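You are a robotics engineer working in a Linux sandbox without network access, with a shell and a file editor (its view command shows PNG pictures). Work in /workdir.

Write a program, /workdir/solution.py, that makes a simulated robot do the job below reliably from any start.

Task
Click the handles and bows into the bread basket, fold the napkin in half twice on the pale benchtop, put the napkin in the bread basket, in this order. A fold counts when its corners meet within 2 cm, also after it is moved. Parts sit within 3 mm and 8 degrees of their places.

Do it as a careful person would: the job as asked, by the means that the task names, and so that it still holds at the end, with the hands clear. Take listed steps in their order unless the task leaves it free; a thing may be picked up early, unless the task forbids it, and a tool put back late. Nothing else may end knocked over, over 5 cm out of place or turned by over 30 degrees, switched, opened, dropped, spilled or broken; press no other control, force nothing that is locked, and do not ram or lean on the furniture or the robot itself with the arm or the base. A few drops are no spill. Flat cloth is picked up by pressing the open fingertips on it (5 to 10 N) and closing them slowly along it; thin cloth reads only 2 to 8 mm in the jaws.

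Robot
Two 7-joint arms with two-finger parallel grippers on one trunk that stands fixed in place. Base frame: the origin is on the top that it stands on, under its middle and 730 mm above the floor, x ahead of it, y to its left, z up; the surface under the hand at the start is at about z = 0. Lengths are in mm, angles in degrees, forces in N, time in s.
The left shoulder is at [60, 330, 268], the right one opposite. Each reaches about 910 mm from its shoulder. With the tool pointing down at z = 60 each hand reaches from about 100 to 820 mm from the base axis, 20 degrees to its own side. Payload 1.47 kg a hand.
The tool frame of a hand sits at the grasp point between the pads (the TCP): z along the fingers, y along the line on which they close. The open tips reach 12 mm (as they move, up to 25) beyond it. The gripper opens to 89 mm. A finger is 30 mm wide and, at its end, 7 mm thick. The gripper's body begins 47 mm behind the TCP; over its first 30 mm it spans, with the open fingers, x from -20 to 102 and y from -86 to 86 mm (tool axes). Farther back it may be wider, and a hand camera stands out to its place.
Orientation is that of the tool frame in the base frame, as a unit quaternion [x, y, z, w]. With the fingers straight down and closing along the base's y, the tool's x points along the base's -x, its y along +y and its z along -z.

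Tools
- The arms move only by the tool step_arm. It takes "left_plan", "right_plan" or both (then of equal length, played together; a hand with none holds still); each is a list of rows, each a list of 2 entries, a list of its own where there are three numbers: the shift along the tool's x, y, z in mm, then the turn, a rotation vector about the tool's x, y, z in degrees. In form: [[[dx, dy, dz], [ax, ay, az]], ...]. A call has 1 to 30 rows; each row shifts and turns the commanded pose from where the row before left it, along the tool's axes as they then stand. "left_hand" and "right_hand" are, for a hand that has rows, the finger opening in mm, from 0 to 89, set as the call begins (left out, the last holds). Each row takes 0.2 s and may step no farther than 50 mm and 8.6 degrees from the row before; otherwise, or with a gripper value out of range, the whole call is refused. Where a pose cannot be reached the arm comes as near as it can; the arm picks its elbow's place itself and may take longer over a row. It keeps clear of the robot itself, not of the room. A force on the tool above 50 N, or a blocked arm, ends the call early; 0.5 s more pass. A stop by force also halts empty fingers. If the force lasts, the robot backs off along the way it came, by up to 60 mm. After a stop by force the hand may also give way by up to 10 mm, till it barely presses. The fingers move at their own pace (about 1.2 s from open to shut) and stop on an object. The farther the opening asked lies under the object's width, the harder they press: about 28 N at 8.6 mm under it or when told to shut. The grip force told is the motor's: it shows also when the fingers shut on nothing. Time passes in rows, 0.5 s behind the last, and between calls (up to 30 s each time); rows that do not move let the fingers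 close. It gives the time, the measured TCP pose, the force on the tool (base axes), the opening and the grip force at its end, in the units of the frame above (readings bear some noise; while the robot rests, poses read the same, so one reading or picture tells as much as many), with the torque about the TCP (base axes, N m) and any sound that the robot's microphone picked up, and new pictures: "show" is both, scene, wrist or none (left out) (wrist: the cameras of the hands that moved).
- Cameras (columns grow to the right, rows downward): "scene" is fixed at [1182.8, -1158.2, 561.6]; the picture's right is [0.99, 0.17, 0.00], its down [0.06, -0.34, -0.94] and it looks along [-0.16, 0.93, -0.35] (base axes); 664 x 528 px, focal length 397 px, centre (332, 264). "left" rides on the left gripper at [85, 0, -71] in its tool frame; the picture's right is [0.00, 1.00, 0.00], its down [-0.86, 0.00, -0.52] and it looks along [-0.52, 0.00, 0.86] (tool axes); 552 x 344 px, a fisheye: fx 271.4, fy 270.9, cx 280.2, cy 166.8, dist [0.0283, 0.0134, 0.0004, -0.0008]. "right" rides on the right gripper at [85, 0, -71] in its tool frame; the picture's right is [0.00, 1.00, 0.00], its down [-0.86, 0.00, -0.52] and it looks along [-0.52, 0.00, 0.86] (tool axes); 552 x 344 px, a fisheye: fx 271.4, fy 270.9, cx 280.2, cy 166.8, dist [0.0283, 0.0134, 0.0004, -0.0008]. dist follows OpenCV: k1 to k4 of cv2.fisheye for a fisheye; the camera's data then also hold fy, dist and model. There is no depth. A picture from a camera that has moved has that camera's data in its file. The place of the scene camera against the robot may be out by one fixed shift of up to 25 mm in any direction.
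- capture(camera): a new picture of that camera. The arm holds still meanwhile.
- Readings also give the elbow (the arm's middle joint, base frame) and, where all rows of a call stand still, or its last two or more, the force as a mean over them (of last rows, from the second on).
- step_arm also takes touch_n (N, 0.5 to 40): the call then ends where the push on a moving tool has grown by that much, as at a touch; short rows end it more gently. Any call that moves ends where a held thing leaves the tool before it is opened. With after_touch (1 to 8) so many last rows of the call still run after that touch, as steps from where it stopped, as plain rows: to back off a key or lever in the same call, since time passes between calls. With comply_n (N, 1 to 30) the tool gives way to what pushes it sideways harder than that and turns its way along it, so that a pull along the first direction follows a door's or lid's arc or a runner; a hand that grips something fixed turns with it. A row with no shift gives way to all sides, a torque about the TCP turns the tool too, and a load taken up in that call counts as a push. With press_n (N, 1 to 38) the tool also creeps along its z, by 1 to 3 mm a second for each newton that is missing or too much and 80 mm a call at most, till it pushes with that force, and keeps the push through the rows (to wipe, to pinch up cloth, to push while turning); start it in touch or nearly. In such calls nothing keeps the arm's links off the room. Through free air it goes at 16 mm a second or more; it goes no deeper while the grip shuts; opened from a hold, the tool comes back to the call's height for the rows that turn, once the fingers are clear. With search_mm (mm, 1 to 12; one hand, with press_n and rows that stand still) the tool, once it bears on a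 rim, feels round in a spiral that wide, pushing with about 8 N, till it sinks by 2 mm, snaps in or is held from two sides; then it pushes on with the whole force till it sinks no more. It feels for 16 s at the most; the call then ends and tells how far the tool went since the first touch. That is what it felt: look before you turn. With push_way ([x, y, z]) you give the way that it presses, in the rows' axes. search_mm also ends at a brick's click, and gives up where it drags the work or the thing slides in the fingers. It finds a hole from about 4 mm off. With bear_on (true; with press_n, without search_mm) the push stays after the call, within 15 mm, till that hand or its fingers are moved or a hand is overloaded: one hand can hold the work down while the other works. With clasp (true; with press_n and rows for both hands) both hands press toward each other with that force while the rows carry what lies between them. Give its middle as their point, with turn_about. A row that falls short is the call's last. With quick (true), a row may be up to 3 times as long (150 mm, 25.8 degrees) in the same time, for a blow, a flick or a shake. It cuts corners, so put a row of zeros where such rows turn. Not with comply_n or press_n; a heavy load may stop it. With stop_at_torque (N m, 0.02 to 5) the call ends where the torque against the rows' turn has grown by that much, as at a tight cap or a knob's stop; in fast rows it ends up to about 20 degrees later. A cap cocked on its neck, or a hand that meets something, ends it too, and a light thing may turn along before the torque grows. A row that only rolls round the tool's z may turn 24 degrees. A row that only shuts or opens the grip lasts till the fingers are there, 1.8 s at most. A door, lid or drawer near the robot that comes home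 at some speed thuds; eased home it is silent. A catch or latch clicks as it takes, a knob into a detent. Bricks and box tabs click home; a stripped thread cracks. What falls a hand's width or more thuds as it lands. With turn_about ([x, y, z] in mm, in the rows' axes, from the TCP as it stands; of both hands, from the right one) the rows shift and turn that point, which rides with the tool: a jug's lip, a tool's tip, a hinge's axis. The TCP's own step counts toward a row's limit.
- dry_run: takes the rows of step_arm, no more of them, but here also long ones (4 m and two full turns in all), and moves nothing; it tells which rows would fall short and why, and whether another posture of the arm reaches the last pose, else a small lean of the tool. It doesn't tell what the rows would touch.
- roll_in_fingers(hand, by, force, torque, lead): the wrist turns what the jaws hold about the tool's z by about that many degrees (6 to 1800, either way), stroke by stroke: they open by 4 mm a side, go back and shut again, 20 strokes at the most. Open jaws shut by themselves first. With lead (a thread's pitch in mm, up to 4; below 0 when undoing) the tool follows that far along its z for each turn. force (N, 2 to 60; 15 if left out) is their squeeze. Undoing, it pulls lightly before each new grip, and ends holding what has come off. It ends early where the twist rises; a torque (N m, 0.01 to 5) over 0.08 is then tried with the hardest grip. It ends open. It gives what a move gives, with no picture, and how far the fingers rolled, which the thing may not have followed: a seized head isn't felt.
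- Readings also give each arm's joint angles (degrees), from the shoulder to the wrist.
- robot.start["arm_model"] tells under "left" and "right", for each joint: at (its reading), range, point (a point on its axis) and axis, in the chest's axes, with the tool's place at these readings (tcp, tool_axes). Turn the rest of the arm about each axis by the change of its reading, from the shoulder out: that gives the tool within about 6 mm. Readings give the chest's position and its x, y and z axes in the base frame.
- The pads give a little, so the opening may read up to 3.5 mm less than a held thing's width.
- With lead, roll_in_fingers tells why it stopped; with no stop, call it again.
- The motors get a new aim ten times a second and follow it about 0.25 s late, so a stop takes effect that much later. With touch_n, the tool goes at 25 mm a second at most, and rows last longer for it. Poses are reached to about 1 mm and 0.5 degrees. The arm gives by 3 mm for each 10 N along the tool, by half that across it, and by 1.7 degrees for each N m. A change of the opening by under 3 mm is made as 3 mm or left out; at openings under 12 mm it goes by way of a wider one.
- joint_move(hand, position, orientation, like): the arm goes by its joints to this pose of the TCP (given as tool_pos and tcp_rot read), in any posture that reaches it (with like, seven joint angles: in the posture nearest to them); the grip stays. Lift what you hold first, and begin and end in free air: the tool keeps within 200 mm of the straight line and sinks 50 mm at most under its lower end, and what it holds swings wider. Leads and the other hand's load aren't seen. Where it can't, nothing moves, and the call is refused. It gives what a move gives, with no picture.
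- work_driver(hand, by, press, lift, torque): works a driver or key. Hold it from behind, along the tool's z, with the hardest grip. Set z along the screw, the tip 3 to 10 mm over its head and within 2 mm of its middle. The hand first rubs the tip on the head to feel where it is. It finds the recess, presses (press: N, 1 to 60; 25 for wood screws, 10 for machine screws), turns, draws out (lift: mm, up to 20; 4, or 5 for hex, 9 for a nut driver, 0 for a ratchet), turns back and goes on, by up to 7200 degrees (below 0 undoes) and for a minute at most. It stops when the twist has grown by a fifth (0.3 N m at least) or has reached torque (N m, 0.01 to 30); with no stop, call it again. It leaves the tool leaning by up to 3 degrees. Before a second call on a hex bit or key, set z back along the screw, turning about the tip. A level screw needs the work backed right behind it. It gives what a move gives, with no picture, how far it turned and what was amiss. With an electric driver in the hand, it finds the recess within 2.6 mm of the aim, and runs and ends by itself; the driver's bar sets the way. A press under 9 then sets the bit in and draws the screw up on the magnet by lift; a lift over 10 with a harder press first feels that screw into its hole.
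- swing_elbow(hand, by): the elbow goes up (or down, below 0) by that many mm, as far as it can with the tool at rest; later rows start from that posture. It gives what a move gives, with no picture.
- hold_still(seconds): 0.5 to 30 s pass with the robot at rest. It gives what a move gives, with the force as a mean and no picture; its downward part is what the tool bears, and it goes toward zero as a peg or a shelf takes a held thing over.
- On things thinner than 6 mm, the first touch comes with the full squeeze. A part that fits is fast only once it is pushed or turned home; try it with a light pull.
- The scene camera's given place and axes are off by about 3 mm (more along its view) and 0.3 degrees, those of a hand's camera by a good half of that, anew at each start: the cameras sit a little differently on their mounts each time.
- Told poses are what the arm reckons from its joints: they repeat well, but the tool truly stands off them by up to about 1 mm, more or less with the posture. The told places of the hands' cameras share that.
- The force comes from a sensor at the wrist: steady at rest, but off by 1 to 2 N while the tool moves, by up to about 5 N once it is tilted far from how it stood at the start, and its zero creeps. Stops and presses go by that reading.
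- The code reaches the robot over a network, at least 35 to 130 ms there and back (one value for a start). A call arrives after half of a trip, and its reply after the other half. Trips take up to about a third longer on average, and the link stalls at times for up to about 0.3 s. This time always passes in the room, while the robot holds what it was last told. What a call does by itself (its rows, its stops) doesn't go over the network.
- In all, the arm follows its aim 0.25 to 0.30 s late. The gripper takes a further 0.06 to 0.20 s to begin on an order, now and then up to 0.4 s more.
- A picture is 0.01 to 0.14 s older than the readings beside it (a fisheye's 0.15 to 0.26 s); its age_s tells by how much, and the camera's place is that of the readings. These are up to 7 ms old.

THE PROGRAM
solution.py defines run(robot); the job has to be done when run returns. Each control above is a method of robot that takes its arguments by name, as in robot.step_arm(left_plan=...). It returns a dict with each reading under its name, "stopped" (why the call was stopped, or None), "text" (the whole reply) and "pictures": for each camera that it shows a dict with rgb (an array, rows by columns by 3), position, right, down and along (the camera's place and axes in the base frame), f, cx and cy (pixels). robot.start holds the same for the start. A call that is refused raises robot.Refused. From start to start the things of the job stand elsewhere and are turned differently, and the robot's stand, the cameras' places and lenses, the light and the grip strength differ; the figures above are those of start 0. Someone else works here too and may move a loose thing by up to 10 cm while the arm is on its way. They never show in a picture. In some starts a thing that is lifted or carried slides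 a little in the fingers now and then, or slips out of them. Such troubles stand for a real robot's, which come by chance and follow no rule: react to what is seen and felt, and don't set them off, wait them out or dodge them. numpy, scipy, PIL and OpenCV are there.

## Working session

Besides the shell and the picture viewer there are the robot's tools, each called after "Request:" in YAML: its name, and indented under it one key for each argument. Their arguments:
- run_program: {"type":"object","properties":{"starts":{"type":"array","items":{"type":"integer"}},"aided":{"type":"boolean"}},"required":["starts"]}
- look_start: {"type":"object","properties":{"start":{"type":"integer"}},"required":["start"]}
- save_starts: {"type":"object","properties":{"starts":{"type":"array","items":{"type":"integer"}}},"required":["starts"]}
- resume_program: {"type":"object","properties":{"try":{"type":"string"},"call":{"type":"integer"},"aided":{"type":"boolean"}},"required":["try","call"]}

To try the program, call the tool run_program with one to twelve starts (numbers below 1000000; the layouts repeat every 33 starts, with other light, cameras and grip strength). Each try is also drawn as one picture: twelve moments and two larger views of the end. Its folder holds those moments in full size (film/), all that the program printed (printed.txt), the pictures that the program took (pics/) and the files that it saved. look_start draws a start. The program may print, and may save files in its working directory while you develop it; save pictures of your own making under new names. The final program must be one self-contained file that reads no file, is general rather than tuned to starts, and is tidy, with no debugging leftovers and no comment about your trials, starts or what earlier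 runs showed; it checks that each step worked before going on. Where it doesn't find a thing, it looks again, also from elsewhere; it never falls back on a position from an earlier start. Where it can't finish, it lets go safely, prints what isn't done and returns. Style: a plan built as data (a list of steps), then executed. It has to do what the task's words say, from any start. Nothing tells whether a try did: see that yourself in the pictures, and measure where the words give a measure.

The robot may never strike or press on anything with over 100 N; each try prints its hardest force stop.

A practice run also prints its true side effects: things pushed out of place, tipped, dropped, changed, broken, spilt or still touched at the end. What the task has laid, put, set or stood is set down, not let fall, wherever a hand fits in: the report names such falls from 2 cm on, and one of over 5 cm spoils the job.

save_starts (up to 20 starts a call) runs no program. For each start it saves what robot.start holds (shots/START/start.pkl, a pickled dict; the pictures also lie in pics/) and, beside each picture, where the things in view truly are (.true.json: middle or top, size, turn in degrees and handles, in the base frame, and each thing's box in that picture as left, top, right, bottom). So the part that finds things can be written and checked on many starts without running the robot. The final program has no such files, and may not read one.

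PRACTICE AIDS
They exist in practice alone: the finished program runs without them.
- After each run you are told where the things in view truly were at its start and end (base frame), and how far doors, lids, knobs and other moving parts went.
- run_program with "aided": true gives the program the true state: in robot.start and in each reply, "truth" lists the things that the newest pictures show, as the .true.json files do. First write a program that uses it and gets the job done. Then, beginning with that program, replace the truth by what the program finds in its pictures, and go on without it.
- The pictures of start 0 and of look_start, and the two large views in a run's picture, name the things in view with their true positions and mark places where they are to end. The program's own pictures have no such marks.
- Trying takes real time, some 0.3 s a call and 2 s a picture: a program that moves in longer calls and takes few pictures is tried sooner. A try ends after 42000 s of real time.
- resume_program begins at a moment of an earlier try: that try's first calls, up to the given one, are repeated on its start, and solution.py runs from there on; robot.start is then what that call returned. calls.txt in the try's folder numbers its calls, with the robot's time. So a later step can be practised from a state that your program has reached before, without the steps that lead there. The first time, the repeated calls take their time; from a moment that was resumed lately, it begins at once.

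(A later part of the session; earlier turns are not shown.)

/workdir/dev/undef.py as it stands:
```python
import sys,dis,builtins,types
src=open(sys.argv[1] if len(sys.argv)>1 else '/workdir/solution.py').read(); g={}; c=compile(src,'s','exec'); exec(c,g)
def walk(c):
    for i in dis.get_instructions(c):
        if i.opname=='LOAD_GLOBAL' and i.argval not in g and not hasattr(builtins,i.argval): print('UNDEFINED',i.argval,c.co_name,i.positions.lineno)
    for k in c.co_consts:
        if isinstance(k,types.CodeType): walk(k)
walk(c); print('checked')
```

```bash
cd /workdir; cat src/h_scene.py src/k_parts.py src/x_steps.py
```

```text
# ---------------------------------------------------------------- the scene

class Grip(NamedTuple):
    """A way to hold a part, in the part's frame."""
    point: tuple          # where the fingers take it
    turns: list           # that take x to a line on which they may close, with their costs
    most_roll: int        # how far the hand may be rolled about that line against the pegs
    width: float          # the jaws read up to a quarter less
    opening: float        # with which they come and go
    face: np.ndarray      # points round the grip on which a pad may bear
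    holds: list           # where the point may lie on the pads: off their middle and back from their tips
    under: float = np.inf      # the height that the fingertips have to stay under


class Kind(NamedTuple):
    name: str
    grips: list           # the best first
    shape: np.ndarray     # points on its outside
    rests: dict           # the tilts at which it may be let go on the bench, with their costs
    pegs: list            # where they begin
    doubt: tuple          # how far they may be off when it is held: along the rim and across it

    @property
    def box(self):
        return Box(level((self.shape.max(0) + self.shape.min(0)) / 2, 0), np.ptp(self.shape, axis=0) / 2)


FIRM = 4      # the cost of a grip that just bears setting a part in
STALK = np.outer((-4, -2, 0, 2, 4), UP)
BY_TOP = Grip((0, 0, 48.5), [(turn([angle, 0, 0]) @ turn([0, 0, 90]), abs(angle) / 10) for angle in (0, 20, -20)], 40,
              11, 34, np.zeros((1, 3)), [(0, 14)])
BY_FOOT = Grip((40, 0, 12), [(np.eye(3), 0)], 120, 14, 30, STALK, [(0, 6), (10.5, 3.7), (-10.5, 3.7), (0, 3)])
BY_LOOPS = Grip((0, 0, 0), [(np.eye(3), 0)], 180, BOW_LENGTH, 58, np.array([(0, y, z) for y in range(-9, 10, 2) for z in (-3, -1, 1, 3)]),
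                list(itertools.product((0, 6, -6, 11, -11, 15, -15), (8, 6.5, 5, 3.5, 2, 0, -2))))
BY_STEM = Grip((0, 0, -8), [(turn([0, 0, angle]), FIRM) for angle in range(0, 180, 30)], 180, 12, 24, STALK,
               list(itertools.product((0, 12, -12), (8, 5, 2, 0))), under=-4.5)
HANDLE = Kind("handle", [BY_TOP, BY_FOOT], ARCH, {HANDLE_REST: 0}, [(-40, 0, 0), (40, 0, 0)], (6, 3.5))
TWINE_BOW = Kind("bow", [BY_LOOPS, BY_STEM], BOW, {66: 0, 78: 0, 90: 1, 100: 10, 180: 30}, [(0, 0, -12)], (3, 5))
PEG_LENGTH = 11


class Seat:
    def __init__(self, name, kind, place):
        self.name, self.kind, self.place = name, kind, place      # place: of its part, in the basket's frame


SEATS = [Seat(f"{name} handle", HANDLE, level([x, 0, RIM_Z], 90)) for name, x in (("left", RIM), ("right", -RIM))] + [
    Seat(f"{name} bow", TWINE_BOW, level([x, RIM, RIM_Z + 12], 0)) for name, x in (("left", 70), ("middle", 0), ("right", -70))]
RACK = [level([x, 0, 22], 90) for x in (-60, -110)]      # the handles on the board
BOARD_BOXES = [Box(level([0, 0, 4], 0), (130, 60, 4)), Box(level([50, 0, 11], 0), (57, 47, 11)), Box(level([-85, 0, 11], 0), (37, 52, 11))]
BASKET_BOXES = [Box(level([0, 0, 0], 0), (125, 125, 4))] + [
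    Box(level(RIM * way(yaw) + RIM_Z / 2 * UP, yaw), (7.5, 125, RIM_Z / 2)) for yaw in (0, 90, 180, 270)]
LOOKOUTS = [(u, depth, 0) for depth in (200, 450) for u in (-340, 340, 0)]      # from these all of the bench is seen
TRIANGLE = ((-70, -25), (70, -25), (0, 45))


class Scene:
    """Finds things and keeps where they were last seen."""

    def __init__(self, rig):
        self.rig = rig
        self.board = self.basket = self.napkin_at = self.heap = None
        self.rack, self.racked = list(RACK), list(RACK)      # where on the board handles may stand, and where they do
        self.bows, self.filled = [], []                      # the loose bows, and the seats with a part

    @property
    def yaw(self):
        return heading(self.rig.bench.R[:, 0])

    @property
    def area(self):
        """The frame, on the bench's front edge, of the free part beside the basket."""
        bench = self.rig.bench
        basket, board = bench.to_own([self.basket.p, self.board.p])[:, 0]
        return bench.shifted((basket + 310 * np.sign(board - basket)) * bench.R[:, 0])

    def basket_gap(self, points):
        return np.abs(self.basket.to_own(points)[..., :2]).max(-1) - 125

    def mark(self, without=None):
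        """Tells the rig what stands on the bench, but for the part at a pose."""
        groups = [(self.board, BOARD_BOXES), (self.basket, BASKET_BOXES)] + [(bow, [TWINE_BOW.box]) for bow in self.bows]
        groups += [(self.board.carrying(place), [HANDLE.box]) for place in self.racked]
        groups += [(self.basket.carrying(seat.place), [seat.kind.box]) for seat in self.filled]
        self.rig.boxes = [Box(frame.carrying(box.pose), box.half) for frame, boxes in groups for box in boxes
                          if without is None or len(boxes) > 1 or norm(frame.p - without.p) > 10]
        self.rig.boxes += [self.heap] if self.heap else []

    def places(self, *first):
        """Where to look for a thing: at these places, then all over the bench."""
        return [at_height(p, 0) for p in first] + list(self.rig.bench.to_base(LOOKOUTS))

    def find_bench(self):
        """Finds the bench's front edge and its ends; if need be, the hands turn their cameras."""
        rig = self.rig
        views = [View(rig.robot.start["pictures"][arm.name], arm.opening) for arm in rig.arms]
        for lean in (-25, 50, 0):
            bench, score = locate(views, BENCH_EDGES, level([450, 0, 0], 90), (1900, 1300), np.arange(-60, 61, 2))
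            if score > 0.1:
                rig.bench = bench
                return
            rig.glide_all({arm: [turned(arm.pose, [0, lean, 0])] for arm in rig.arms})
            views += [rig.see(arm) for arm in rig.arms]
        raise Setback("the bench's edge is not in view")

    def survey(self):
        """Finds the bench and what is on it, and how the cameras sit on the hands."""
        self.find_bench()
        views, middle = [], self.rig.bench.carrying(level([0, 300, 0], 0))
        for row in np.reshape(self.places(), (2, -1, 3)):
            for place in row:
                with contextlib.suppress(Setback):
                    views += self.rig.look(place, 400)
            self.board, board = locate(views, BOARD_EDGES, middle, (1200, 640), np.arange(0, 360, 4))
            self.basket, basket = locate(views, BASKET_EDGES, middle, (1200, 640), np.arange(-45, 45, 3))
            if min(board, basket) > 0.35:
                break
        self.napkin_at = middle.p
        with contextlib.suppress(Setback):
            pose, size = Cloth(views, middle, (1200, 640), 2).rectangle(self.yaw)
            self.napkin_at, self.heap = pose.p, Box(pose, (*size / 2, 40))
        self.mark()
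        self.find_board()
        views = self.find_basket()
        self.basket = max((turned(self.basket, [0, 0, yaw]) for yaw in (0, 90, 180, 270)),
                          key=lambda pose: sum(dark_spot(views, p)[1] for p in pose.to_base(HOLES)))
        self.mark()
        for arm in sorted(self.rig.arms, key=lambda arm: arm.parked):
            views = []
            for yaw, distance in ((0, 240), (120, 330), (240, 280)):
                with contextlib.suppress(Setback):
                    views += self.rig.look(at_height(self.basket.p, RIM_Z), distance, arms=[arm], yaws=range(yaw, yaw + 90, 30))
            arm.mount = true_mount(views, self.basket)

    def find(self, name, edges, last, turns, distance, **how):
        """The pose of a thing and a view from right above it."""
        places = self.places(last.p)
        while places and len(places) < 12:
            place = places.pop(0)
            with contextlib.suppress(Setback):
                views = self.rig.look(place, distance, **how)
                pose, score = locate(views, edges, Pose(place, last.R), (700, 700), turns)
                if score > 0.35 and apart(pose.p, place) < 50:
                    return pose, views
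                places[:0] = [pose.p] if score > 0.35 else []
            distance = 340
        raise Setback(f"the {name} is nowhere to be seen")

    def find_board(self, **how):
        self.board, views = self.find("handle board", BOARD_EDGES, self.board, np.arange(0, 360, 4), 270, **how)
        self.mark()
        return views

    def find_basket(self, **how):
        self.basket, views = self.find("basket", BASKET_EDGES, self.basket, np.arange(-45, 45, 3), 330, shifts=((0, -40), (0, 60)), **how)
        self.mark()
        return views

    def find_seat(self, seat, arm, yaw):
        """Finds the basket and then, from close by, where exactly a seat's holes are."""
        self.find_basket(arms=[arm])
        holes = self.basket.to_base(seat.place.to_base(seat.kind.pegs))
        with contextlib.suppress(Setback):
            views = self.rig.look(holes.mean(0), 210, arms=[arm], yaws=yaw + np.array([0, -30, 30, -60, 60]))
            spots, depths = zip(*(dark_spot(views, p) for p in holes))
            if min(depths) > DARK:
                self.basket = self.basket.shifted(np.mean(spots - holes, 0))

    def find_racked(self, **how):
        """Finds the board; a handle stands in its rack where no hole is seen empty."""
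        views = self.find_board(**how)
        self.racked = [place for place in self.rack
                       if max(dark_spot(views, p)[1] for p in self.board.carrying(place).to_base(HANDLE.pegs)) < 2 * DARK]
        self.mark()

    def fallen_handle_near(self, place, distance, reach, least):
        views = self.rig.look(place, distance, TRIANGLE)
        for view, seat in itertools.product(views, self.filled):
            view.hide(self.basket.carrying(seat.place).to_base(seat.kind.shape))
        guesses = [locate([view], ARCH_EDGES, level(place, 0), (2 * reach, 2 * reach), np.arange(0, 360, 10))[0] for view in views]
        handle, score = max((handle_at(views, guess) for guess in guesses), key=lambda found: found[1])
        if score < least:
            raise Setback("no handle lies there")
        return handle

    def find_fallen_handle(self, *first):
        """It is plain to see on the bench and in the basket, but faint on the board's wood."""
        plain = [(place, 280, 0.4) for place in self.places(*first, self.board.p, self.basket.p)]
        for place, reach, least in plain + [(self.board.p, 140, 0.2)]:
            with contextlib.suppress(Setback):
                handle = self.fallen_handle_near(place, 310, reach, least)
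                return self.fallen_handle_near(at_height(handle.p, 0), 230, 80, least)
        raise Setback("the fallen handle is nowhere to be seen")

    def look_at_bows(self, place, distance, **how):
        """Brings the loose bows round a place up to date; gives the bows, loose or not, that are close to it."""
        views = self.rig.look(place, distance, TRIANGLE, **how)
        seen = [bow for bow in bows_in(views) if apart(bow.p, place) < 0.7 * distance]
        seated = [self.basket.to_base(seat.place.p) for seat in self.filled]
        self.bows = [bow for bow in self.bows if apart(bow.p, place) > 0.25 * distance and all(apart(bow.p, new.p) > 20 for new in seen)]
        self.bows += [bow for bow in seen if all(norm(bow.p - p) > 12 for p in seated)]
        self.mark()
        return [bow for bow in seen if apart(bow.p, place) < 60]

    def find_bows(self, *first):
        """Looks round till it knows of a loose bow."""
        for place in self.places(*first, self.board.to_base([60, 0, 0]), self.basket.p):
            if not self.bows:
                with contextlib.suppress(Setback):
                    self.look_at_bows(place, 320)
        if not self.bows:
            raise Setback("no loose bow is to be seen")


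# ---------------------------------------------------------------- handling the handles and bows

MOST_LEAN = 63            # of the hand
SIDE_GRIP = Pose(np.array([0, 18, 12]), pointing(-90, 40))      # the hand, in the frame of a part that it takes up from its side
SPOTS = np.mgrid[-14:14.1:0.5, -10:10.1:0.5].reshape(2, -1).T   # where holes may be, along and across the rim, against their seen place


def lying(kind, p, yaw, roll):
    """The pose of a part that lies on the bench."""
    R = turn([0, 0, yaw]) @ turn([roll, 0, 0])
    return Pose(at_height(p, 1.5 - (kind.shape @ R[2]).min()), R)


def both_ways(pose):
    """A part's pose and the one that looks the same."""
    return [pose, turned(pose, [0, 0, 180])]


def sinkage(grip, pose):
    """How much too low the hand is at a pose to keep off the bench, open or shut on a part."""
    points = np.vstack([hand_points(grip.opening), hand_points(grip.width)])
    return (np.where(points[:, 2] > 0, 0.5, 10) - pose.to_base(points)[:, 2]).max()


def awkwardness(grip, pose, boxes):
    """The cost of the hand's lean at a pose; endless where it would touch something, open or shut on a part."""
    lean = tilt(-pose.R[:, 2])
    if lean > MOST_LEAN or sinkage(grip, pose) > 0 or min(room(pose, opening, boxes) for opening in (grip.opening, grip.width)) < 1.2:
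        return np.inf
    return (lean / 35) ** 2


def put_pose(grip, held, target, boxes):
    """The cost and the pose with which a hand brings a part to a target, or as close above it as the bench lets it."""
    pose = target.carrying(held.inverse())
    drop = max(0, sinkage(grip, pose) + 0.1)
    pose = pose.shifted(drop * UP)
    return (drop / 5) ** 2 + awkwardness(grip, pose, boxes) if drop < 14 else np.inf, pose


def grip_poses(grip, part):
    """The poses in which a hand can close on a part, with costs that rise as less of it lies squarely on the pads."""
    frames = [(part.R @ R, cost) for R, cost in grip.turns]
    line = part.R[:, 0]
    askew = [(at_height(line, 0), FIRM)] + [(turn([0, 0, angle]) @ line, FIRM + 2) for angle in (20, -20)]
    frames += [(bending(line, other) @ part.R, cost) for other, cost in askew if len(grip.turns) == 1 and unit(other) @ line < 0.99]
    tips = hand_points(grip.width)[:30]
    for (frame, more), flip, roll in itertools.product(frames, (0, 180), range(-grip.most_roll, grip.most_roll + 1, 10)):
        R = frame @ turn([0, 0, flip]) @ turn([roll, 0, 0]) @ pointing(90)
        across, _, along = (grip.face @ part.R.T @ R).T
        for aside, back in grip.holds if tilt(-R[:, 2]) < MOST_LEAN else ():
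            share = np.mean((np.abs(across + aside) < 14) & (along < back - 1))
            pose = Pose(part.to_base(grip.point) - R @ [aside, 0, tip_depth(grip.width) - back], R)
            if share > 0.25 and part.to_own(pose.to_base(tips))[:, 2].max() < grip.under:
                yield more + 2 / share - 2 + (aside / 13) ** 4, pose


class PartsWork:
    """Takes the handles and bows to their seats and clicks them in."""

    def __init__(self, scene):
        self.scene, self.rig = scene, scene.rig
        self.arm = self.kind = self.grip = None      # the hand that holds a part, and how
        self.held = None                             # the part's pose in its tool frame
< truncated lines 279-328 >
...in range(-520, 521, 40) for depth in range(80, 500, 40)])
        spots = self.rig.bench.to_base(own)
        free = np.min([box.distance(spots) for box in self.rig.boxes], 0)
        costs = sum((apart(spots, arm.base) / 100 - 4.7) ** 2 for arm in arms)
        costs += (np.maximum(0, 130 - free) / 30) ** 2 + (np.maximum(0, 220 - own[:, 1]) / 50) ** 2
        chosen = []
        for spot in spots[np.argsort(costs + 1000 * (free < 55))]:
            if len(chosen) < 4 and all(apart(spot, other) > 90 for other in chosen):
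                chosen.append(spot)
        return chosen

    def stages(self, seat):
        """Yields places, with the hand's poses, at which to lay the held part so that it can best go on to its seat."""
        kind, goals = seat.kind, both_ways(self.scene.basket.carrying(seat.place))
        taker = min(self.rig.arms, key=lambda arm: min(self.strain(arm, goal.carrying(SIDE_GRIP)) for goal in goals))

        def with_rests(place):
            return [(more + cost, (place[0], pose)) for roll, more in kind.rests.items()
                    for cost, pose in [self.put_pose(lying(kind, *place, roll))]]

        places = itertools.product(self.free_spots(self.arm, taker), range(0, 360, 30))
        rough = [(min(30, self.strain(taker, pose) + awkwardness(BY_LOOPS, pose, self.rig.boxes)), place)
                 for place in places for pose in [lying(kind, *place, 90).carrying(SIDE_GRIP).shifted(12 * UP)]]
        return (option for _, option in best_first(rough, with_rests))

    # ---- moves

    def approach(self, arm, pose, back, beyond=0, **options):
        """Comes up to a pose against the way of back, feeling its way; gives how far short it stopped."""
        rig = self.rig
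        start = pose.shifted(20 * back)
        if not rig.try_travel(arm, start, pose):
            raise Setback(f"the {arm.name} arm can't get there")
        rig.reach(arm, start.lifted_to(max(start.p[2] + 10, 115)), **options)
        if not rig.glide(arm, start, stride=5, touch_n=6):
            rig.reach(arm, start)
            rig.glide(arm, pose.shifted(-beyond * back), stride=3, touch_n=3)
        return (arm.pose.p - pose.p) @ back

    def take(self, parts, seat):
        """Takes up the part that is easiest to get at, and gives its pose."""
        rig, kind = self.rig, seat.kind
        plans = cheapest((*self.plan(part, seat), part) for part in parts)
        if not plans:
            raise Setback(f"no hand gets at the {kind.name}" if parts else f"the {kind.name} is not where it was")
        _, grip, arm, (pose, *onward), part = plans[0]
        self.failed.append((arm, pose))
        if self.approach(arm, pose, -pose.R[:, 2], opening=grip.opening) > 4:
            raise Setback(f"the fingers met something on their way to the {kind.name}")
        rig.wait(arm, 1, opening=0)
        self.arm, self.kind, self.grip, self.held, self.firm = arm, kind, grip, arm.pose.inverse().carrying(part), bool(onward)
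        if not self.holds():
            self.release()
            raise Setback(f"the fingers missed the {kind.name}")
        self.failed.pop()
        arm.hang = 50 * (kind is HANDLE)
        rig.glide(arm, arm.pose.shifted(20 * UP), stride=5)
        rig.rise(arm)
        return part

    def holds(self):
        return self.arm is not None and 0.7 * self.grip.width < self.arm.opening < self.grip.width + 5

    def check_held(self):
        if not self.holds():
            self.rig.losses.append(at_height(self.arm.pose.p, 0))
            raise Setback(f"the {self.kind.name} has slipped")

    def measure(self):
        """Looks whether a bow has slid in the fingers; what the camera can tell is the part across its line of sight."""
        self.check_held()
        if self.grip is BY_LOOPS:
            tool, view = self.arm.pose, self.rig.see(self.arm)
            bow = tool.carrying(Pose(self.held.p * [1, 0, 1], self.held.R))
            sight = unit(bow.p - view.eye.p)
            shifts = np.array([0.7 * sight, tool.R[:, 1], 4 * np.cross(sight, tool.R[:, 1])])
            bow, match = fit_bow([BowSight(view, bow.p, self.arm.opening)], bow, shifts, (2, 2, 2), 300, trust=6)
            self.held = tool.inverse().carrying(bow)
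            self.firm &= match > 170

    def release(self):
        arm, opening, rig = self.arm, self.grip.opening, self.rig
        for _ in range(3):
            rig.wait(arm, 2, opening=opening)
            if arm.opening > opening - 4:
                break
        self.arm, arm.hang = None, 0
        rig.glide(arm, arm.pose.shifted(-25 * arm.pose.R[:, 2]), stride=8)
        rig.rise(arm)

    def lay(self, stages=()):
        """Sets what the hand holds down at the first of some places that it gets to, or else anyhow."""
        arm = self.arm
        anyhow = ((spot, arm.easiest(spot + (30 + arm.hang) * UP, heading(spot - arm.base))) for spot in self.free_spots(arm))
        for place, pose in itertools.chain(itertools.islice(stages, 4), anyhow):
            with contextlib.suppress(Setback):
                self.approach(arm, pose, UP, beyond=4 + arm.hang)
                break
        else:
            raise Setback(f"there is no place to set the {self.kind.name} down")
        self.laid = [place] if arm.opening > 2 else []
        self.failed.append((arm, pose))
        self.release()

    def insert(self, seat):
        """Brings the held part over its seat as that stands now, and feels its pegs into the holes."""
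        arm, pose = self.arm, self.seat_pose(seat)
        if pose is not None:
            self.scene.find_seat(seat, arm, heading(pose.R[:, 1]) - 90)
            self.measure()
            pose = self.seat_pose(seat)
        if pose is None:
            raise Setback(f"the {arm.name} hand can't bring the {seat.name} to its seat")
        self.failed.append((arm, pose))
        self.rig.snapped = False
        self.feel_in(pose, seat)
        self.failed.pop()

    def feel_in(self, pose, seat):
        """Dabs the pegs on the rim where the holes are likeliest, till they sink in. Close to its hole, a peg's point dips a little."""
        rig, arm, axes = self.rig, self.arm, (self.scene.basket.R @ seat.place.R).T[:2]

        def dab(spot):
            rim = max(heights[-5:])
            hover = max(rim, pose.p[2] + PEG_LENGTH) + 2.5
            rig.glide(arm, arm.pose.lifted_to(hover), pose.shifted(spot @ axes).lifted_to(hover), stride=10)
            rig.glide(arm, arm.pose.lifted_to(rim - 7), stride=2, touch_n=4)
            self.check_held()
            if rim - arm.pose.p[2] < 5:
                heights.append(arm.pose.p[2])
            return axes @ (arm.pose.p - pose.p), max(0, rim - arm.pose.p[2])

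        self.approach(arm, pose.shifted(6 * axes[0]), UP, beyond=6)      # beside the holes, to feel how high the rim is
        self.check_held()
        heights, borne = [arm.pose.p[2]], [0]                            # borne: how far across it the rim has been felt
        odds = (1 + norm(2 * SPOTS / seat.kind.doubt) ** 2) ** -2
        for _ in range(50 if heights[0] > pose.p[2] - 4 else 0):
            spot = SPOTS[odds.argmax()]
            at, dip = dab(spot)
            off = norm(SPOTS - at)
            if rig.snapped or dip >= 5 and min(borne) - 1.5 < at[1] < max(borne) + 1.5:
                return
            if dip < 5:
                odds *= 0.05 + np.exp(-(dip - 1.6 * np.maximum(0, 1.9 - off)) ** 2 / 0.7)
                odds *= 1 - 0.7 * (np.minimum(off, norm(SPOTS - spot)) < 0.7)
                borne += [at[1]] * int(dip < 0.7)
            elif dab(at + [5, 0])[1] < 3:
                odds *= 0.002 + np.exp(-off ** 2)
                borne.append(at[1])
            else:                                                        # past the rim's edge
                odds *= 0.002 + (np.sign(at[1]) * (at[1] - SPOTS[:, 1]) > 7)
        self.firm = False
        raise Setback(f"the {seat.name} does not go into its holes")

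    def press(self, arm, *pushes):
        """Pushes down till something clicks, giving way sideways so that it can't jam, and eases off again."""
        rig, down, height = self.rig, (-UP @ arm.pose.R).tolist(), arm.pose.p[2]
        for push in pushes:
            if not rig.snapped and arm.pose.p[2] > height - 10:
                rig.wait(arm, 10, press_n=push, comply_n=2, push_way=down)
        rig.wait(arm, 5, press_n=2, comply_n=1, push_way=down)

    def check_square(self, seat):
        """Makes sure that a bow stands straight in its hole, for once clicked it can't be turned; else it counts as loose."""
        scene, part = self.scene, self.scene.basket.carrying(seat.place)
        if not any(norm(bow.p - part.p) < 6 and abs(bow.R[:, 0] @ part.R[:, 1]) < 0.07 and tilt(bow.R[:, 2]) < 15
                   for bow in scene.look_at_bows(part.p, 200)):
            scene.filled.remove(seat)
            self.laid = [part.p]
            raise Setback(f"the {seat.name} does not stand in line")

    def press_home(self, seat):
        """Presses on a part that stands loosely in its seat, with the shut fingertips."""
        scene, rig = self.scene, self.rig
        scene.find_basket()
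        if seat.kind is TWINE_BOW:
            self.check_square(seat)
        part = scene.basket.carrying(seat.place)
        scene.mark(without=part)
        top, yaw = part.p + seat.kind.shape[:, 2].max() * UP, heading(part.R[:, 0])
        options = []
        for arm, quarter in itertools.product(rig.arms, range(4)):
            R = arm.easiest(top + 25 * UP, yaw + 90 * quarter).R
            pose = Pose(top - tip_depth(0) * R[:, 2], R)
            options.append((self.strain(arm, pose) + tilt(-R[:, 2]) / 3 + np.where(room(pose, 0, rig.boxes) < 3, np.inf, 0), arm, pose))
        for _, arm, pose in cheapest(options)[:1]:
            short = self.approach(arm, pose, UP, beyond=6, opening=0)
            if -4 < short < 15:
                self.press(arm, 22, 38, 38)
            elif short < 0 and seat.kind is HANDLE:
                scene.filled.remove(seat)
                self.laid = [part.p]
            rig.rise(arm)

    # ---- steps

    def fetch_handle(self, seat):
        scene = self.scene
        if not self.laid:
            scene.find_racked(arms=[self.plan(scene.board.carrying((scene.racked or RACK)[0]), seat)[2] or self.rig.arms[0]])
        if scene.racked and not self.laid:
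            try:
                self.take([scene.board.carrying(scene.racked[0])], seat)
            except Setback:
                self.misses += 1
                if self.misses % 3 == 0:      # what hides its holes is no standing handle
                    scene.rack = [place for place in scene.rack if place is not scene.racked[0]]
                raise
            scene.racked.pop(0)
        else:
            places, self.laid = self.laid + self.rig.losses[:2], []
            handle = self.take(both_ways(scene.find_fallen_handle(*places)), seat)
            self.firm &= lies_flat(handle)      # only then is it seen well enough

    def fetch_bow(self, seat):
        scene = self.scene
        if not self.laid:
            scene.find_bows(*self.rig.losses[:3])
            self.laid = [min(scene.bows, key=lambda bow: self.plan(bow, seat)[0]).p]
        near = [bow for bow in scene.look_at_bows(self.laid.pop(), 200) if any(bow is loose for loose in scene.bows)]
        bow = self.take(near, seat)
        scene.bows = [other for other in scene.bows if other is not bow]

    def set_in(self, seat):
        """A part is set down and taken anew till it is held in a grip in which it can go into its seat."""
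        for _ in range(4):
            if not self.holds():
                (self.fetch_handle if seat.kind is HANDLE else self.fetch_bow)(seat)
                self.scene.mark()
                self.measure()
            if self.seat_pose(seat) is not None:
                break
            self.lay(self.stages(seat))
        else:
            raise Setback(f"no grip is found for the {seat.name}")
        self.insert(seat)
        if self.grip is BY_TOP:
            pose = self.arm.pose.shifted(-4 * UP)
            self.press(self.arm, 25)
            if not self.rig.snapped:      # it may have slid in the fingers instead of sinking in
                self.feel_in(pose, seat)
        self.release()
        self.scene.filled.append(seat)

    def click_in(self, seat):
        if seat not in self.scene.filled:
            self.set_in(seat)
        if not self.rig.snapped:
            self.press_home(seat)
        self.scene.mark()

    def check_clicked(self, seat):
        if not self.rig.snapped:
            raise Setback(f"the {seat.name} has not clicked")

    def let_go(self):
        """Sets down whatever is between the fingers, and takes the hands up."""
        if self.arm is not None and self.arm.opening > 2:
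            self.lay()
        self.arm = None
        for arm in self.rig.arms:
            arm.hang = 0
            self.rig.rise(arm)

    def recover(self):
        """Goes on with a part that is still held well; else frees the hand and notes where the part went."""
        if self.holds():
            self.rig.rise(self.arm)
        else:
            self.let_go()


# ---------------------------------------------------------------- the plan

class Step(NamedTuple):
    goal: str
    work: Callable        # does the step
    check: Callable       # looks at the result and raises Setback if it isn't right
    recover: Callable     # frees the hands after a setback
    back: int = 0         # how many steps to go back after a setback
    tries: int = 4


def parts_steps(parts):
    return [Step(f"click in the {seat.name}", functools.partial(parts.click_in, seat),
                 functools.partial(parts.check_clicked, seat), parts.recover, tries=10) for seat in SEATS]


def napkin_steps(napkin):
    yaw, half = napkin.scene.yaw, NAPKIN / 2
    return [
        Step("spread the napkin", napkin.spread, napkin.check_spread, napkin.put_down, tries=6),
        Step("fold the napkin in half", napkin.fold_once, lambda: napkin.check_shape(NAPKIN, half, yaw), napkin.put_down, 1),
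        Step("fold it in half again", napkin.fold_again, lambda: napkin.check_shape(half, half, yaw), napkin.put_down, 2),
        Step("lay it in the basket", napkin.put_in_basket, napkin.check_in_basket, napkin.put_down, 3),
    ]


def execute(plan):
    """Works through the steps; gives those that remain undone."""
    index, setbacks = 0, [0] * len(plan)
    while index < len(plan):
        step = plan[index]
        try:
            step.work()
            step.check()
            print(f"done: {step.goal}")
            index += 1
        except Setback as setback:
            print(f"setback ({step.goal}): {setback}")
            with contextlib.suppress(Setback):
                step.recover()
            setbacks[index] += 1
            if setbacks[index] >= step.tries:
                break
            index -= step.back
    return plan[index:]
```

```bash
cd /workdir; sed -n 55,125p src/k_parts.py; ls runs/105_start113/film/ | head -20; cat mk.sh sh.sh sum.sh
```

```text
                yield more + 2 / share - 2 + (aside / 13) ** 4, pose


class PartsWork:
    """Takes the handles and bows to their seats and clicks them in."""

    def __init__(self, scene):
        self.scene, self.rig = scene, scene.rig
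        self.arm = self.kind = self.grip = None      # the hand that holds a part, and how
        self.held = None                             # the part's pose in its tool frame
        self.firm = False                            # whether that grip is meant for the seat
        self.laid = []                               # where a part was last let go
        self.failed = []                             # the arms and poses with which a move went wrong or was in vain
        self.misses = 0                              # of handles in the rack

    # ---- planning

    def strain(self, arm, pose, back=UP):
        """The cost of coming up to a pose; it is higher where that has gone wrong before."""
        start = pose.shifted(20 * back)
        failures = sum(one is arm and norm(other.p - pose.p) < 20 and norm(turn_of(other.R.T @ pose.R)) < 15 for one, other in self.failed)
        return arm.strain(start.lifted_to(LOW_TRAVEL_Z), start, pose) + 4 * failures if failures < 3 else np.inf

    def ways(self, grip, part, seat):
        """The costs of taking a part to its seat, or to some place on the bench; with the hand's poses on the way."""
        seated = [(0, target, self.rig.boxes) for target in both_ways(self.scene.basket.carrying(seat.place))]
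        laid = [(8 + cost, target, ()) for roll, cost in seat.kind.rests.items() for target in both_ways(lying(seat.kind, part.p, 0, roll))]
        best = {}
        for cost, pose in cheapest(grip_poses(grip, part)):
            lean, held = awkwardness(grip, pose, self.rig.boxes), pose.inverse().carrying(part)
            for more, target, boxes in seated * int(cost < FIRM) + laid if np.isfinite(lean) else ():
                key = pose.R.tobytes(), target.R.tobytes(), bool(boxes)
                if tilt(-target.R @ held.R[2]) < MOST_LEAN and cost + lean + more < best.get(key, [np.inf])[0]:
                    putting, put = put_pose(grip, held, target, boxes)
                    option = cost + lean + more + putting, [pose, put] if boxes else [pose]
                    best[key] = min(best.get(key, option), option, key=lambda option: option[0])
        return best.values()

    def plan(self, part, seat):
        """The cost of the next move of a part, and how it is held, by which arm and at which poses."""
        def with_arms(poses):
            return [(sum(map(self.strain, (arm, arm), poses, (-poses[0].R[:, 2], UP))), (arm, poses)) for arm in self.rig.arms]

        self.scene.mark(without=part)
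        for more, grip in zip((0, 50), seat.kind.grips):
            for cost, (arm, poses) in best_first(self.ways(grip, part, seat), with_arms):
                return cost + more, grip, arm, poses
        return np.inf, None, None, None

    def put_pose(self, target):
        """The cost and the pose with which the hand brings the held part to a target."""
        rough = [put_pose(self.grip, self.held, pose, self.rig.boxes) for pose in both_ways(target)]
        return next(best_first(rough, lambda pose: [(self.strain(self.arm, pose), pose)]), (np.inf, None))

    def seat_pose(self, seat):
        return self.put_pose(self.scene.basket.carrying(seat.place))[1] if self.firm else None

    def free_spots(self, *arms):
        """A few free places on the bench, well in from its edge, that suit some arms."""
        own = np.array([(u, depth, 0) for u in range(-520, 521, 40) for depth in range(80, 500, 40)])
        spots = self.rig.bench.to_base(own)
        free = np.min([box.distance(spots) for box in self.rig.boxes], 0)
        costs = sum((apart(spots, arm.base) / 100 - 4.7) ** 2 for arm in arms)
        costs += (np.maximum(0, 130 - free) / 30) ** 2 + (np.maximum(0, 220 - own[:, 1]) / 50) ** 2
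        chosen = []
        for spot in spots[np.argsort(costs + 1000 * (free < 55))]:
            if len(chosen) < 4 and all(apart(spot, other) > 90 for other in chosen):
                chosen.append(spot)
        return chosen

    def stages(self, seat):
00_0s.png
01_41s.png
02_72s.png
03_112s.png
04_161s.png
05_207s.png
06_293s.png
07_368s.png
08_508s.png
09_700s.png
10_777s.png
11_902s.png
#!/bin/bash
cd /workdir; cat src/[a-y]_*.py "$@" > solution.py; python3 -m py_compile solution.py
python3 dev/undef.py
#!/bin/bash
# sh.sh run start [from] [n] : compact log
grep -v "^    approach l-\?[0-9]* short -\?[0-3]\.[0-9] t[6-9]\|^cpu" /workdir/runs/$1_start$2/log.txt | sed 's/; the commanded pose is now the measured one//; s/setback (click in the \([a-z]*\) \([a-z]\)[a-z]*)/SB \1 \2/; s/done: click in the/DONE/; s/ basket \[.*//' | uniq -c | sed 's/^ *1 //' | tail -n +${3:-1} | head -${4:-200} | cut -c1-${5:-135}
#!/bin/bash
# sum.sh run : short summary of parts logs
for d in /workdir/runs/$1_*; do echo "== $(basename $d) $(grep -c '^done' $d/log.txt) done"; grep -v '^done\|^cpu' $d/log.txt | grep "${2:-setback\|EXC\|!!\|END}" | cut -c1-${3:-200}; done
```

```bash
cd /workdir; cat src/m_napkin.py
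```

```text
# ---------------------------------------------------------------- handling the napkin

NARROW_PINCH = 32         # takes the top layer
WIDE_PINCH = 58           # takes all layers
PLEAT = 1.3, 13           # what the jaws read on a proper pleat, at least and at most
EMPTY = 0.6               # jaws that read less hold nothing
INSET = 16                # of a pinch at a corner: from one hem ...
LIP = 25                  # ... and from the hem that its ridge runs along
HEM_AT = 35               # how far from the bench's edge the front hem comes to lie
# Ways of the hands, as depths from the bench's edge and heights. Drawn over the edge, a hem can't tuck under.
LAYING_OUT = [(130, 300), (70, 380), (-25, 350), (-25, 265), (90, 225), (240, 125), (287, 50)]
DRAWN_OUT = (323, 38)
FOLDING = [(90, 200), (-25, 195), (-25, 132), (45, 118), (155, 48), (180, 36)]
OVER_THE_RIM = [(-160, 215), (-160, 150), (-90, 135), (-10, 105), (35, 55), (52, 40)]     # from the basket's middle


class Pinch(NamedTuple):
    p: np.ndarray
    ridge: float          # heading of the pleat, with the bulk of the cloth to its left; it forms best along the weave
    width: float = NARROW_PINCH
    side: int = 0         # the side of the hand that it is meant for, if any

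    def poses(self):
        return [Pose(at_height(self.p, tip_depth(self.width)), pointing(self.ridge + flip)) for flip in (0, 180)]


def corner_pinch(corner, side):
    """The pinch at a corner with its ridge along the left (1) or the right (-1) hem."""
    along, inward = corner.inward + 45 * side, corner.inward - 45 * side
    return Pinch(corner.p + INSET * way(along) + LIP * way(inward), inward - 90, side=side)


def tilted(pose, vector):
    """The pose turned about the shut fingertips."""
    tip = pose.to_base([0, 0, tip_depth(0)])
    return Pose(tip + turn(vector) @ (pose.p - tip), turn(vector) @ pose.R)


class Hold(NamedTuple):
    """How the napkin hangs between both hands."""
    facings: dict         # of the hands' cameras, from the bench's length
    span: float
    frame: Pose           # the hands keep to either side of its y axis


class NapkinWork:
    """Spreads the napkin, folds it twice and lays it in the basket."""

    def __init__(self, scene):
        self.scene, self.rig = scene, scene.rig
        self.left, self.right = self.rig.arms
        self.cloth = self.hems = None

    # ---- looking

    def look(self, distance=430, shifts=in_a_row(-110, 0, 110), arms=None):
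        """Finds the napkin as it lies now; gives the views."""
        for farther in (0, 40, 90):
            target = at_height(self.scene.napkin_at, 0)
            views = self.rig.look(target, distance + farther, shifts, arms)
            self.cloth = Cloth(views, level(target, self.scene.yaw))
            self.scene.napkin_at = self.cloth.middle
            if self.cloth.whole or arms:
                break
        return views

    def inner_rim(self, holder):
        """Pinches on that rim of the trailing napkin which faces the free hand."""
        held = holder.pose.p
        self.look(380, in_a_row(-50, 50), [self.rig.other(holder)])
        rim, trailing = self.cloth.outline, heading(self.cloth.middle - held)
        for length in (225, 250, 195):
            ring = rim[np.abs(apart(rim, held) - length) < 6]
            if len(ring):
                yield self.cloth.pinch_near(min(ring, key=lambda p: holder.side * wrap(heading(p - held) - trailing)))

    def hem_end(self, holder):
        """The pinch at the far end of the hem that runs straight from the holding hand."""
        held = holder.pose.p
        target = at_height(held, 0) - self.scene.area.R @ [50 * holder.side, NAPKIN - 60, 0]
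        views = self.rig.look(target, 380, in_a_row(-80, 0, 80), [self.rig.other(holder)])
        for corner in agreeing(views, level(target, self.scene.yaw), (440, 440)):
            off = wrap(heading(held - corner.p) - corner.inward)
            if 235 < apart(corner.p, held) < 305 and abs(off + 45 * holder.side) < 25:
                yield corner_pinch(corner, -holder.side)

    # ---- pinching

    def pinch(self, arm, pose, width):
        """Presses the open fingertips on the cloth and shuts them."""
        rig = self.rig
        for wider in (0, 8, 16):
            rig.reach(arm, pose.shifted(40 * UP), opening=width + wider)
            rig.glide(arm, pose.shifted(-8 * UP), stride=5, touch_n=4)
            rig.wait(arm, 3, press_n=8)
            rig.wait(arm, 2, opening=0, press_n=8)
            rig.glide(arm, arm.pose.shifted(8 * UP))
            if PLEAT[0] <= arm.opening < PLEAT[1]:
                return
            self.let_go([arm], width, rise=20)
        raise Setback("the fingers did not get hold of the napkin")

    def carry(self, paths, stride=22, **options):
        stopped = self.rig.glide_all(paths, stride=stride, **options)
        if min(arm.opening for arm in paths) < EMPTY:
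            raise Setback("the napkin has left the fingers")
        if stopped and "touch_n" not in options:
            raise Setback(f"the napkin could not be carried: {stopped}")

    def let_go(self, arms, opening=34, rise=70, **options):
        for _ in range(3):
            self.rig.play({arm: [STILL] * 2 for arm in arms}, opening=opening, **options)
            if min(arm.opening for arm in arms) > opening - 6:
                break
            self.rig.glide_all({arm: [arm.pose.shifted(8 * UP)] for arm in arms})
        self.rig.glide_all({arm: [arm.pose.shifted(rise * UP)] for arm in arms}, stride=20)

    def holding(self):
        return [arm for arm in self.rig.arms if EMPTY < arm.opening < 15]

    def put_down(self):
        """Lays whatever hangs from the fingers on the bench and lets go."""
        area = self.scene.area
        self.left.stays = self.right.stays = False
        holding = self.holding()
        if holding and max(arm.pose.p[2] for arm in holding) > 75:
            if len(holding) == 1:
                self.rig.park(self.rig.other(holding[0]))
            middle = np.mean([arm.pose.p for arm in holding], 0)
            shift = at_height(area.to_base([0, 230, 0]) - middle, 0)
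            self.rig.glide_all({arm: [arm.pose.lifted_to(max(middle[2], 240)), arm.pose.shifted(shift / 2).lifted_to(220),
                                      arm.pose.shifted(shift).lifted_to(50)] for arm in holding}, stride=22)
            self.scene.napkin_at = area.to_base([0, 160, 0])
        if holding:
            self.let_go(holding)

    def fits(self, poses, opening):
        return all(room(pose, opening, self.rig.boxes) > 5 for pose in poses)

    # ---- with one hand

    def take_single(self, pinches, route):
        """Takes the napkin at the handiest of some pinches, given with their costs; route yields ways on, with theirs."""
        def ways(pinch):
            for arm, pose in itertools.product(self.rig.arms, pinch.poses()):
                if pinch.side in (0, arm.side) and self.fits([pose], pinch.width) and np.isfinite(arm.strain(pose)):
                    yield from cheapest((cost + arm.strain(pose.lifted_to(LOW_TRAVEL_Z), pose, *onward), (arm, pinch, pose, onward))
                                        for cost, onward in route(arm, pinch, pose) if self.fits(between(pose, *onward), 30))[:1]

        for _, (arm, pinch, pose, onward) in best_first(pinches, ways):
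            if self.rig.try_travel(arm, pose, *onward):
                self.pinch(arm, pose, pinch.width)
                return arm, onward
        raise Setback("no hand can take the napkin where it lies")

    def lane(self, holder, facing):
        """The line along which a hand is to lay a hem for the other hand to take up its end, and the cost of that."""
        area, options = self.scene.area, []
        for cost, aside in enumerate(holder.side * np.array([110, 70, 30])):
            grips = {holder: self.track(holder, facing + 90 * holder.side, aside, [DRAWN_OUT]),
                     self.rig.other(holder): Pinch(area.to_base([aside, HEM_AT + INSET, 0]), self.scene.yaw + 90).poses()}
            ways = self.ways_abreast(grips, LAYING_OUT[::2], area, {holder: facing})
            options.append((min([12] + [way[0] for way in ways]) + cost, aside))
        return min(options)

    def trail(self, corners):
        """Lifts the napkin by a corner and trails it over the bench: the hem square to the pleat comes to lie straight."""
        area, cloth = self.scene.area, self.cloth
        pinches = [(150 * max(0, 0.98 - corner.score), corner_pinch(corner, side)) for corner in corners[:3] for side in (1, -1)]
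        rim = cloth.outline[area.to_own(cloth.outline)[:, 1] > 10][::15]
        tips = rim[np.argsort(-apart(rim, cloth.middle))]
        pinches += [(25 + 2 * rank, cloth.pinch_near(p)) for rank, p in enumerate(tips[::max(1, len(tips) // 10)])]
        lanes = {(arm, facing): self.lane(arm, facing) for arm in self.rig.arms for facing in (0, 180)}

        def route(arm, pinch, pose):
            yaw = heading(-pose.R[:, 0])
            facing = round(yaw - pinch.ridge) % 360
            cost, aside = lanes[arm, facing]
            top = min((area.to_base([aside - across * arm.side, 70, 400]) for across in (170, 130, 90)),
                      key=lambda p: arm.strain(arm.easiest(p, heading(arm.base - p))) // 3)
            later = self.track(arm, facing + 90 * arm.side, aside, LAYING_OUT[::2]) + self.track(arm, facing, aside, LAYING_OUT[:1])
            for more, slant in enumerate((150, 130, 110)):
                short = wrap(self.scene.yaw + slant * arm.side - pinch.ridge)
                for twist in (short, short - 360 * np.sign(short)):
                    rising = [arm.easiest(top, yaw + twist * part) for part in (0.1, 0.55, 1)]
                    end = self.track(arm, facing + slant * arm.side, aside, [DRAWN_OUT])
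                    yield cost + more + (twist / 150) ** 2, [pose.lifted_to(150), *rising, *end, *later]

        arm, onward = self.take_single(pinches, route)
        self.carry({arm: onward[:5]}, stride=26)
        self.scene.napkin_at = (onward[3].p + onward[4].p) / 2
        facing = round(heading(-onward[-1].R[:, 0]) - self.scene.yaw) % 360
        return arm, facing, lanes[arm, facing][1]

    # ---- with both hands

    def track(self, arm, facing, aside, stops, frame=None):
        """A hand's poses through some depths and heights over the work area, leant to and fro as eases the arm."""
        frame, poses = frame or self.scene.area, []
        for depth, z in stops:
            pose = frame.carrying(Pose(np.array([aside, depth, z]), pointing(facing)))
            leant = {lean: tilted(pose, lean * frame.R[:, 0]) for lean in (range(-45, 46, 15) if z > 40 else [0])}
            pose = leant[min(leant, key=lambda lean: arm.strain(leant[lean]) + (lean / 28) ** 2)]
            while not self.fits([pose], 36):
                pose = pose.shifted(8 * UP)
            poses.append(pose)
        return poses

    def abreast(self, hold, stops):
        return {arm: self.track(arm, hold.facings[arm], arm.side * hold.span / 2, stops, hold.frame) for arm in self.rig.arms}

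    def ways_abreast(self, grips, stops, frame, facings):
        """Yields the costs, paths and holds with which both hands can go from some grips through some stops."""
        arms = self.rig.arms
        for poses in itertools.product(*(grips[arm] for arm in arms)):
            line, middle = poses[0].p - poses[1].p, (poses[0].p + poses[1].p) / 2
            twist, span = wrap(self.scene.yaw - heading(line)), norm(line[:2])
            if abs(twist) > 135 or not self.fits(poses, NARROW_PINCH):
                continue
            grip, halfway = dict(zip(arms, poses)), turn([0, 0, twist / 2])
            centre = at_height((middle + frame.to_base([0, stops[0][0], 0])) / 2, 0)
            nearest = {arm: 90 * round(wrap(heading(-grip[arm].R[:, 0]) + twist - self.scene.yaw) / 90) for arm in arms}
            hold = Hold({**nearest, **facings}, span, frame)
            paths = self.abreast(hold, stops)
            for arm, pose in grip.items():
                paths[arm][:0] = pose, pose.lifted_to(LOW_TRAVEL_Z), Pose(centre + halfway @ at_height(pose.p - middle, 200), halfway @ pose.R)
            yield self.rig.strain(paths), paths, hold

    def take_pair(self, choices, stops, frame=None, facings=None):
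        """Takes the napkin with both hands and lifts it. Each choice gives the free hands' pinches; facings is for a holding hand."""
        rig, facings, ways = self.rig, facings or {}, []
        for pinches in choices:
            grips = {arm: pinches[arm].poses() if arm in pinches else [arm.pose] for arm in rig.arms}
            self.left.stays = self.right.stays = False
            ways += [(*way, pinches) for way in self.ways_abreast(grips, stops, frame or self.scene.area, facings) if way[0] < 25]
        for _, paths, hold, pinches in cheapest(ways)[:6]:
            self.left.stays, self.right.stays = self.left in facings, self.right in facings
            order = sorted(pinches, key=lambda arm: arm.parked)
            for arm in order:
                grip = paths[arm][0]
                if not any(rig.try_travel(arm, grip.shifted(aside * arm.side * way(self.scene.yaw)).lifted_to(110), grip,
                                          onward=paths[arm]) for aside in (0, 70, 140)):
                    break
                self.pinch(arm, grip, pinches[arm].width)
                arm.stays = True
            else:
                self.left.stays = self.right.stays = False
                self.carry({arm: path[1:4] for arm, path in paths.items()}, stride=20)
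                return hold
            if arm is not order[0]:
                break
        raise Setback("the two hands do not get at the napkin")

    def hang(self, choices, frame=None, facings=None):
        """Hangs the napkin taut between both hands and draws it onto the bench."""
        hold = self.take_pair(choices, LAYING_OUT, frame, facings)
        self.carry(self.abreast(hold._replace(span=NAPKIN), LAYING_OUT[:1]), stride=5, touch_n=4)
        self.carry(self.abreast(hold._replace(span=apart(self.left.pose.p, self.right.pose.p) - 6), LAYING_OUT[1:]))
        self.scene.napkin_at = hold.frame.to_base([0, HEM_AT + NAPKIN / 2, 0])

    # ---- steps

    def open_out(self, corners):
        """Takes a corner, lays one of its hems straight and hangs the napkin from that."""
        area = self.scene.area
        holder, facing, aside = self.trail(corners)
        helper, holder.stays = self.rig.other(holder), True
        lane = area.shifted((aside - 110 * holder.side) * area.R[:, 0])
        self.hang([{helper: pinch} for pinch in self.inner_rim(holder)], lane, {holder: facing + 90 * holder.side})
        self.let_go([helper], 45)
        self.carry({holder: self.track(holder, facing + 90 * holder.side, area.to_own(holder.pose.p)[0], [DRAWN_OUT])}, stride=15)
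        holder.stays = True
        self.hang([{helper: pinch} for pinch in self.hem_end(holder)], area, {holder: facing})

    def spread(self):
        """Opens the napkin out, round after round, till a half of it lies flat."""
        for _ in range(4):
            corners = agreeing(self.look(), self.cloth.plan.frame)
            self.hems = [hem for hem in flat_halves(self.cloth, corners)]
            if self.hems:
                return
            ends = [{self.left: corner_pinch(a, side), self.right: corner_pinch(b, -side)}
                    for hem in straight_hems(self.cloth, corners) for side, (a, b) in ((1, hem), (-1, hem[::-1]))]
            try:
                try:
                    self.hang(ends)
                except Setback:
                    if self.holding():
                        raise
                    self.open_out(corners)
            except Setback as setback:
                print(f"  while spreading: {setback}")
            self.put_down()

    def check_spread(self):
        if not self.hems:
            raise Setback("the napkin would not open out")

    def fold_once(self):
        """Lifts the napkin by the ends of a centre line, so that its halves fall together, and lays it on its side."""
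        lines = [[Pinch(hem.to_base([side * (NAPKIN / 2 - 22), NAPKIN / 2, 0]), heading(hem.R[:, 0])) for side in (1, -1)]
                 for hem in self.hems]
        hold = self.take_pair([dict(zip(self.rig.arms, ends)) for line in lines for ends in (line, line[::-1])], FOLDING)
        self.lay(self.abreast(hold, FOLDING), 3)

    def fold_again(self):
        """The same with one hand, across the middle of the strip."""
        def route(arm, pinch, pose):
            for facing, (cost, aside) in itertools.product((0, 180), enumerate((30, -20, 80))):
                yield cost / 2, [pose.lifted_to(FOLDING[0][1])] + self.track(arm, facing, aside, FOLDING)

        strip, _ = self.cloth.rectangle(self.scene.yaw)
        arm, onward = self.take_single([(0, Pinch(strip.p, heading(strip.R[:, 1]), WIDE_PINCH))], route)
        self.lay({arm: onward}, 4)

    def put_in_basket(self):
        """Takes the folded napkin by its last fold and draws it into the basket over the front rim."""
        square, size = self.cloth.rectangle(self.scene.yaw + 90)
        basket = self.scene.basket.carrying(level([0, 0, 0], 90))

        def route(arm, pinch, pose):
            R = turn([0, 0, wrap(heading(basket.R[:, 0]) - heading(square.R[:, 0]))]) @ pose.R
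            yield 0, [pose.lifted_to(190)] + [Pose(basket.to_base([x, 0, z]) - 15 * R[:, 0], R) for x, z in OVER_THE_RIM]

        pinch = Pinch(square.to_base([size[0] / 2 - 27, 0, 0]), heading(square.R[:, 1]), WIDE_PINCH)
        arm, onward = self.take_single([(0, pinch)], route)
        self.lay({arm: onward}, 3)

    def lay(self, paths, pause):
        """Carries the hanging napkin along some paths, lets it come to rest after some of their poses, and lets go."""
        self.carry({arm: path[:pause] for arm, path in paths.items()}, stride=15)
        self.rig.play({arm: [STILL] * 3 for arm in paths})
        self.carry({arm: path[pause:] for arm, path in paths.items()}, stride=15)
        self.scene.napkin_at = np.mean([arm.pose.p for arm in paths], 0) - 55 * way(self.scene.yaw + 90)
        self.let_go(list(paths))

    def check_shape(self, length, width, yaw):
        """Makes sure that the napkin lies as a full rectangle of this size."""
        self.look(330, in_a_row(-60, 60))
        _, size = self.cloth.rectangle(yaw)
        if np.abs(size - 6 - [length, width]).max() > 15 or self.cloth.area < 0.9 * size.prod():
            raise Setback(f"the napkin measures {size.round()} and is not folded square")

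    def check_in_basket(self):
        self.check_shape(NAPKIN / 2, NAPKIN / 2, heading(self.scene.basket.R[:, 0]))
        if self.scene.basket_gap(self.cloth.outline).max() > -10:
            raise Setback("the napkin is not well inside the basket")


def straight_hems(cloth, corners):
    """The left and the right corner, as seen from the bulk of the cloth, of each hem that lies straight."""
    for left, right in itertools.permutations(corners, 2):
        along = heading(left.p - right.p)
        if (left.parity != right.parity and abs(apart(left.p, right.p) - NAPKIN + 4) < 16 and min(left.score, right.score) > 0.93
                and max(abs(wrap(left.inward - along - 135)), abs(wrap(right.inward - along - 45))) < 20
                and apart(np.linspace(left.p, right.p, 20)[:, None], cloth.outline).min(1).max() < 25):
            yield left, right


def flat_halves(cloth, corners):
    """The frames of those hems behind which a good half of the napkin lies flat and whole."""
    for left, right in straight_hems(cloth, corners):
        hem = level((left.p + right.p) / 2, heading(left.p - right.p))
        rim = hem.to_base([(side * NAPKIN / 2, depth, 0) for side in (1, -1) for depth in range(0, 220, 20)]
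                          + [(x, 0, 0) for x in range(-120, 121, 40)])
        if cloth.area > 0.8 * NAPKIN ** 2 and apart(rim[:, None], cloth.outline).min(1).max() < 18:
            yield hem
```

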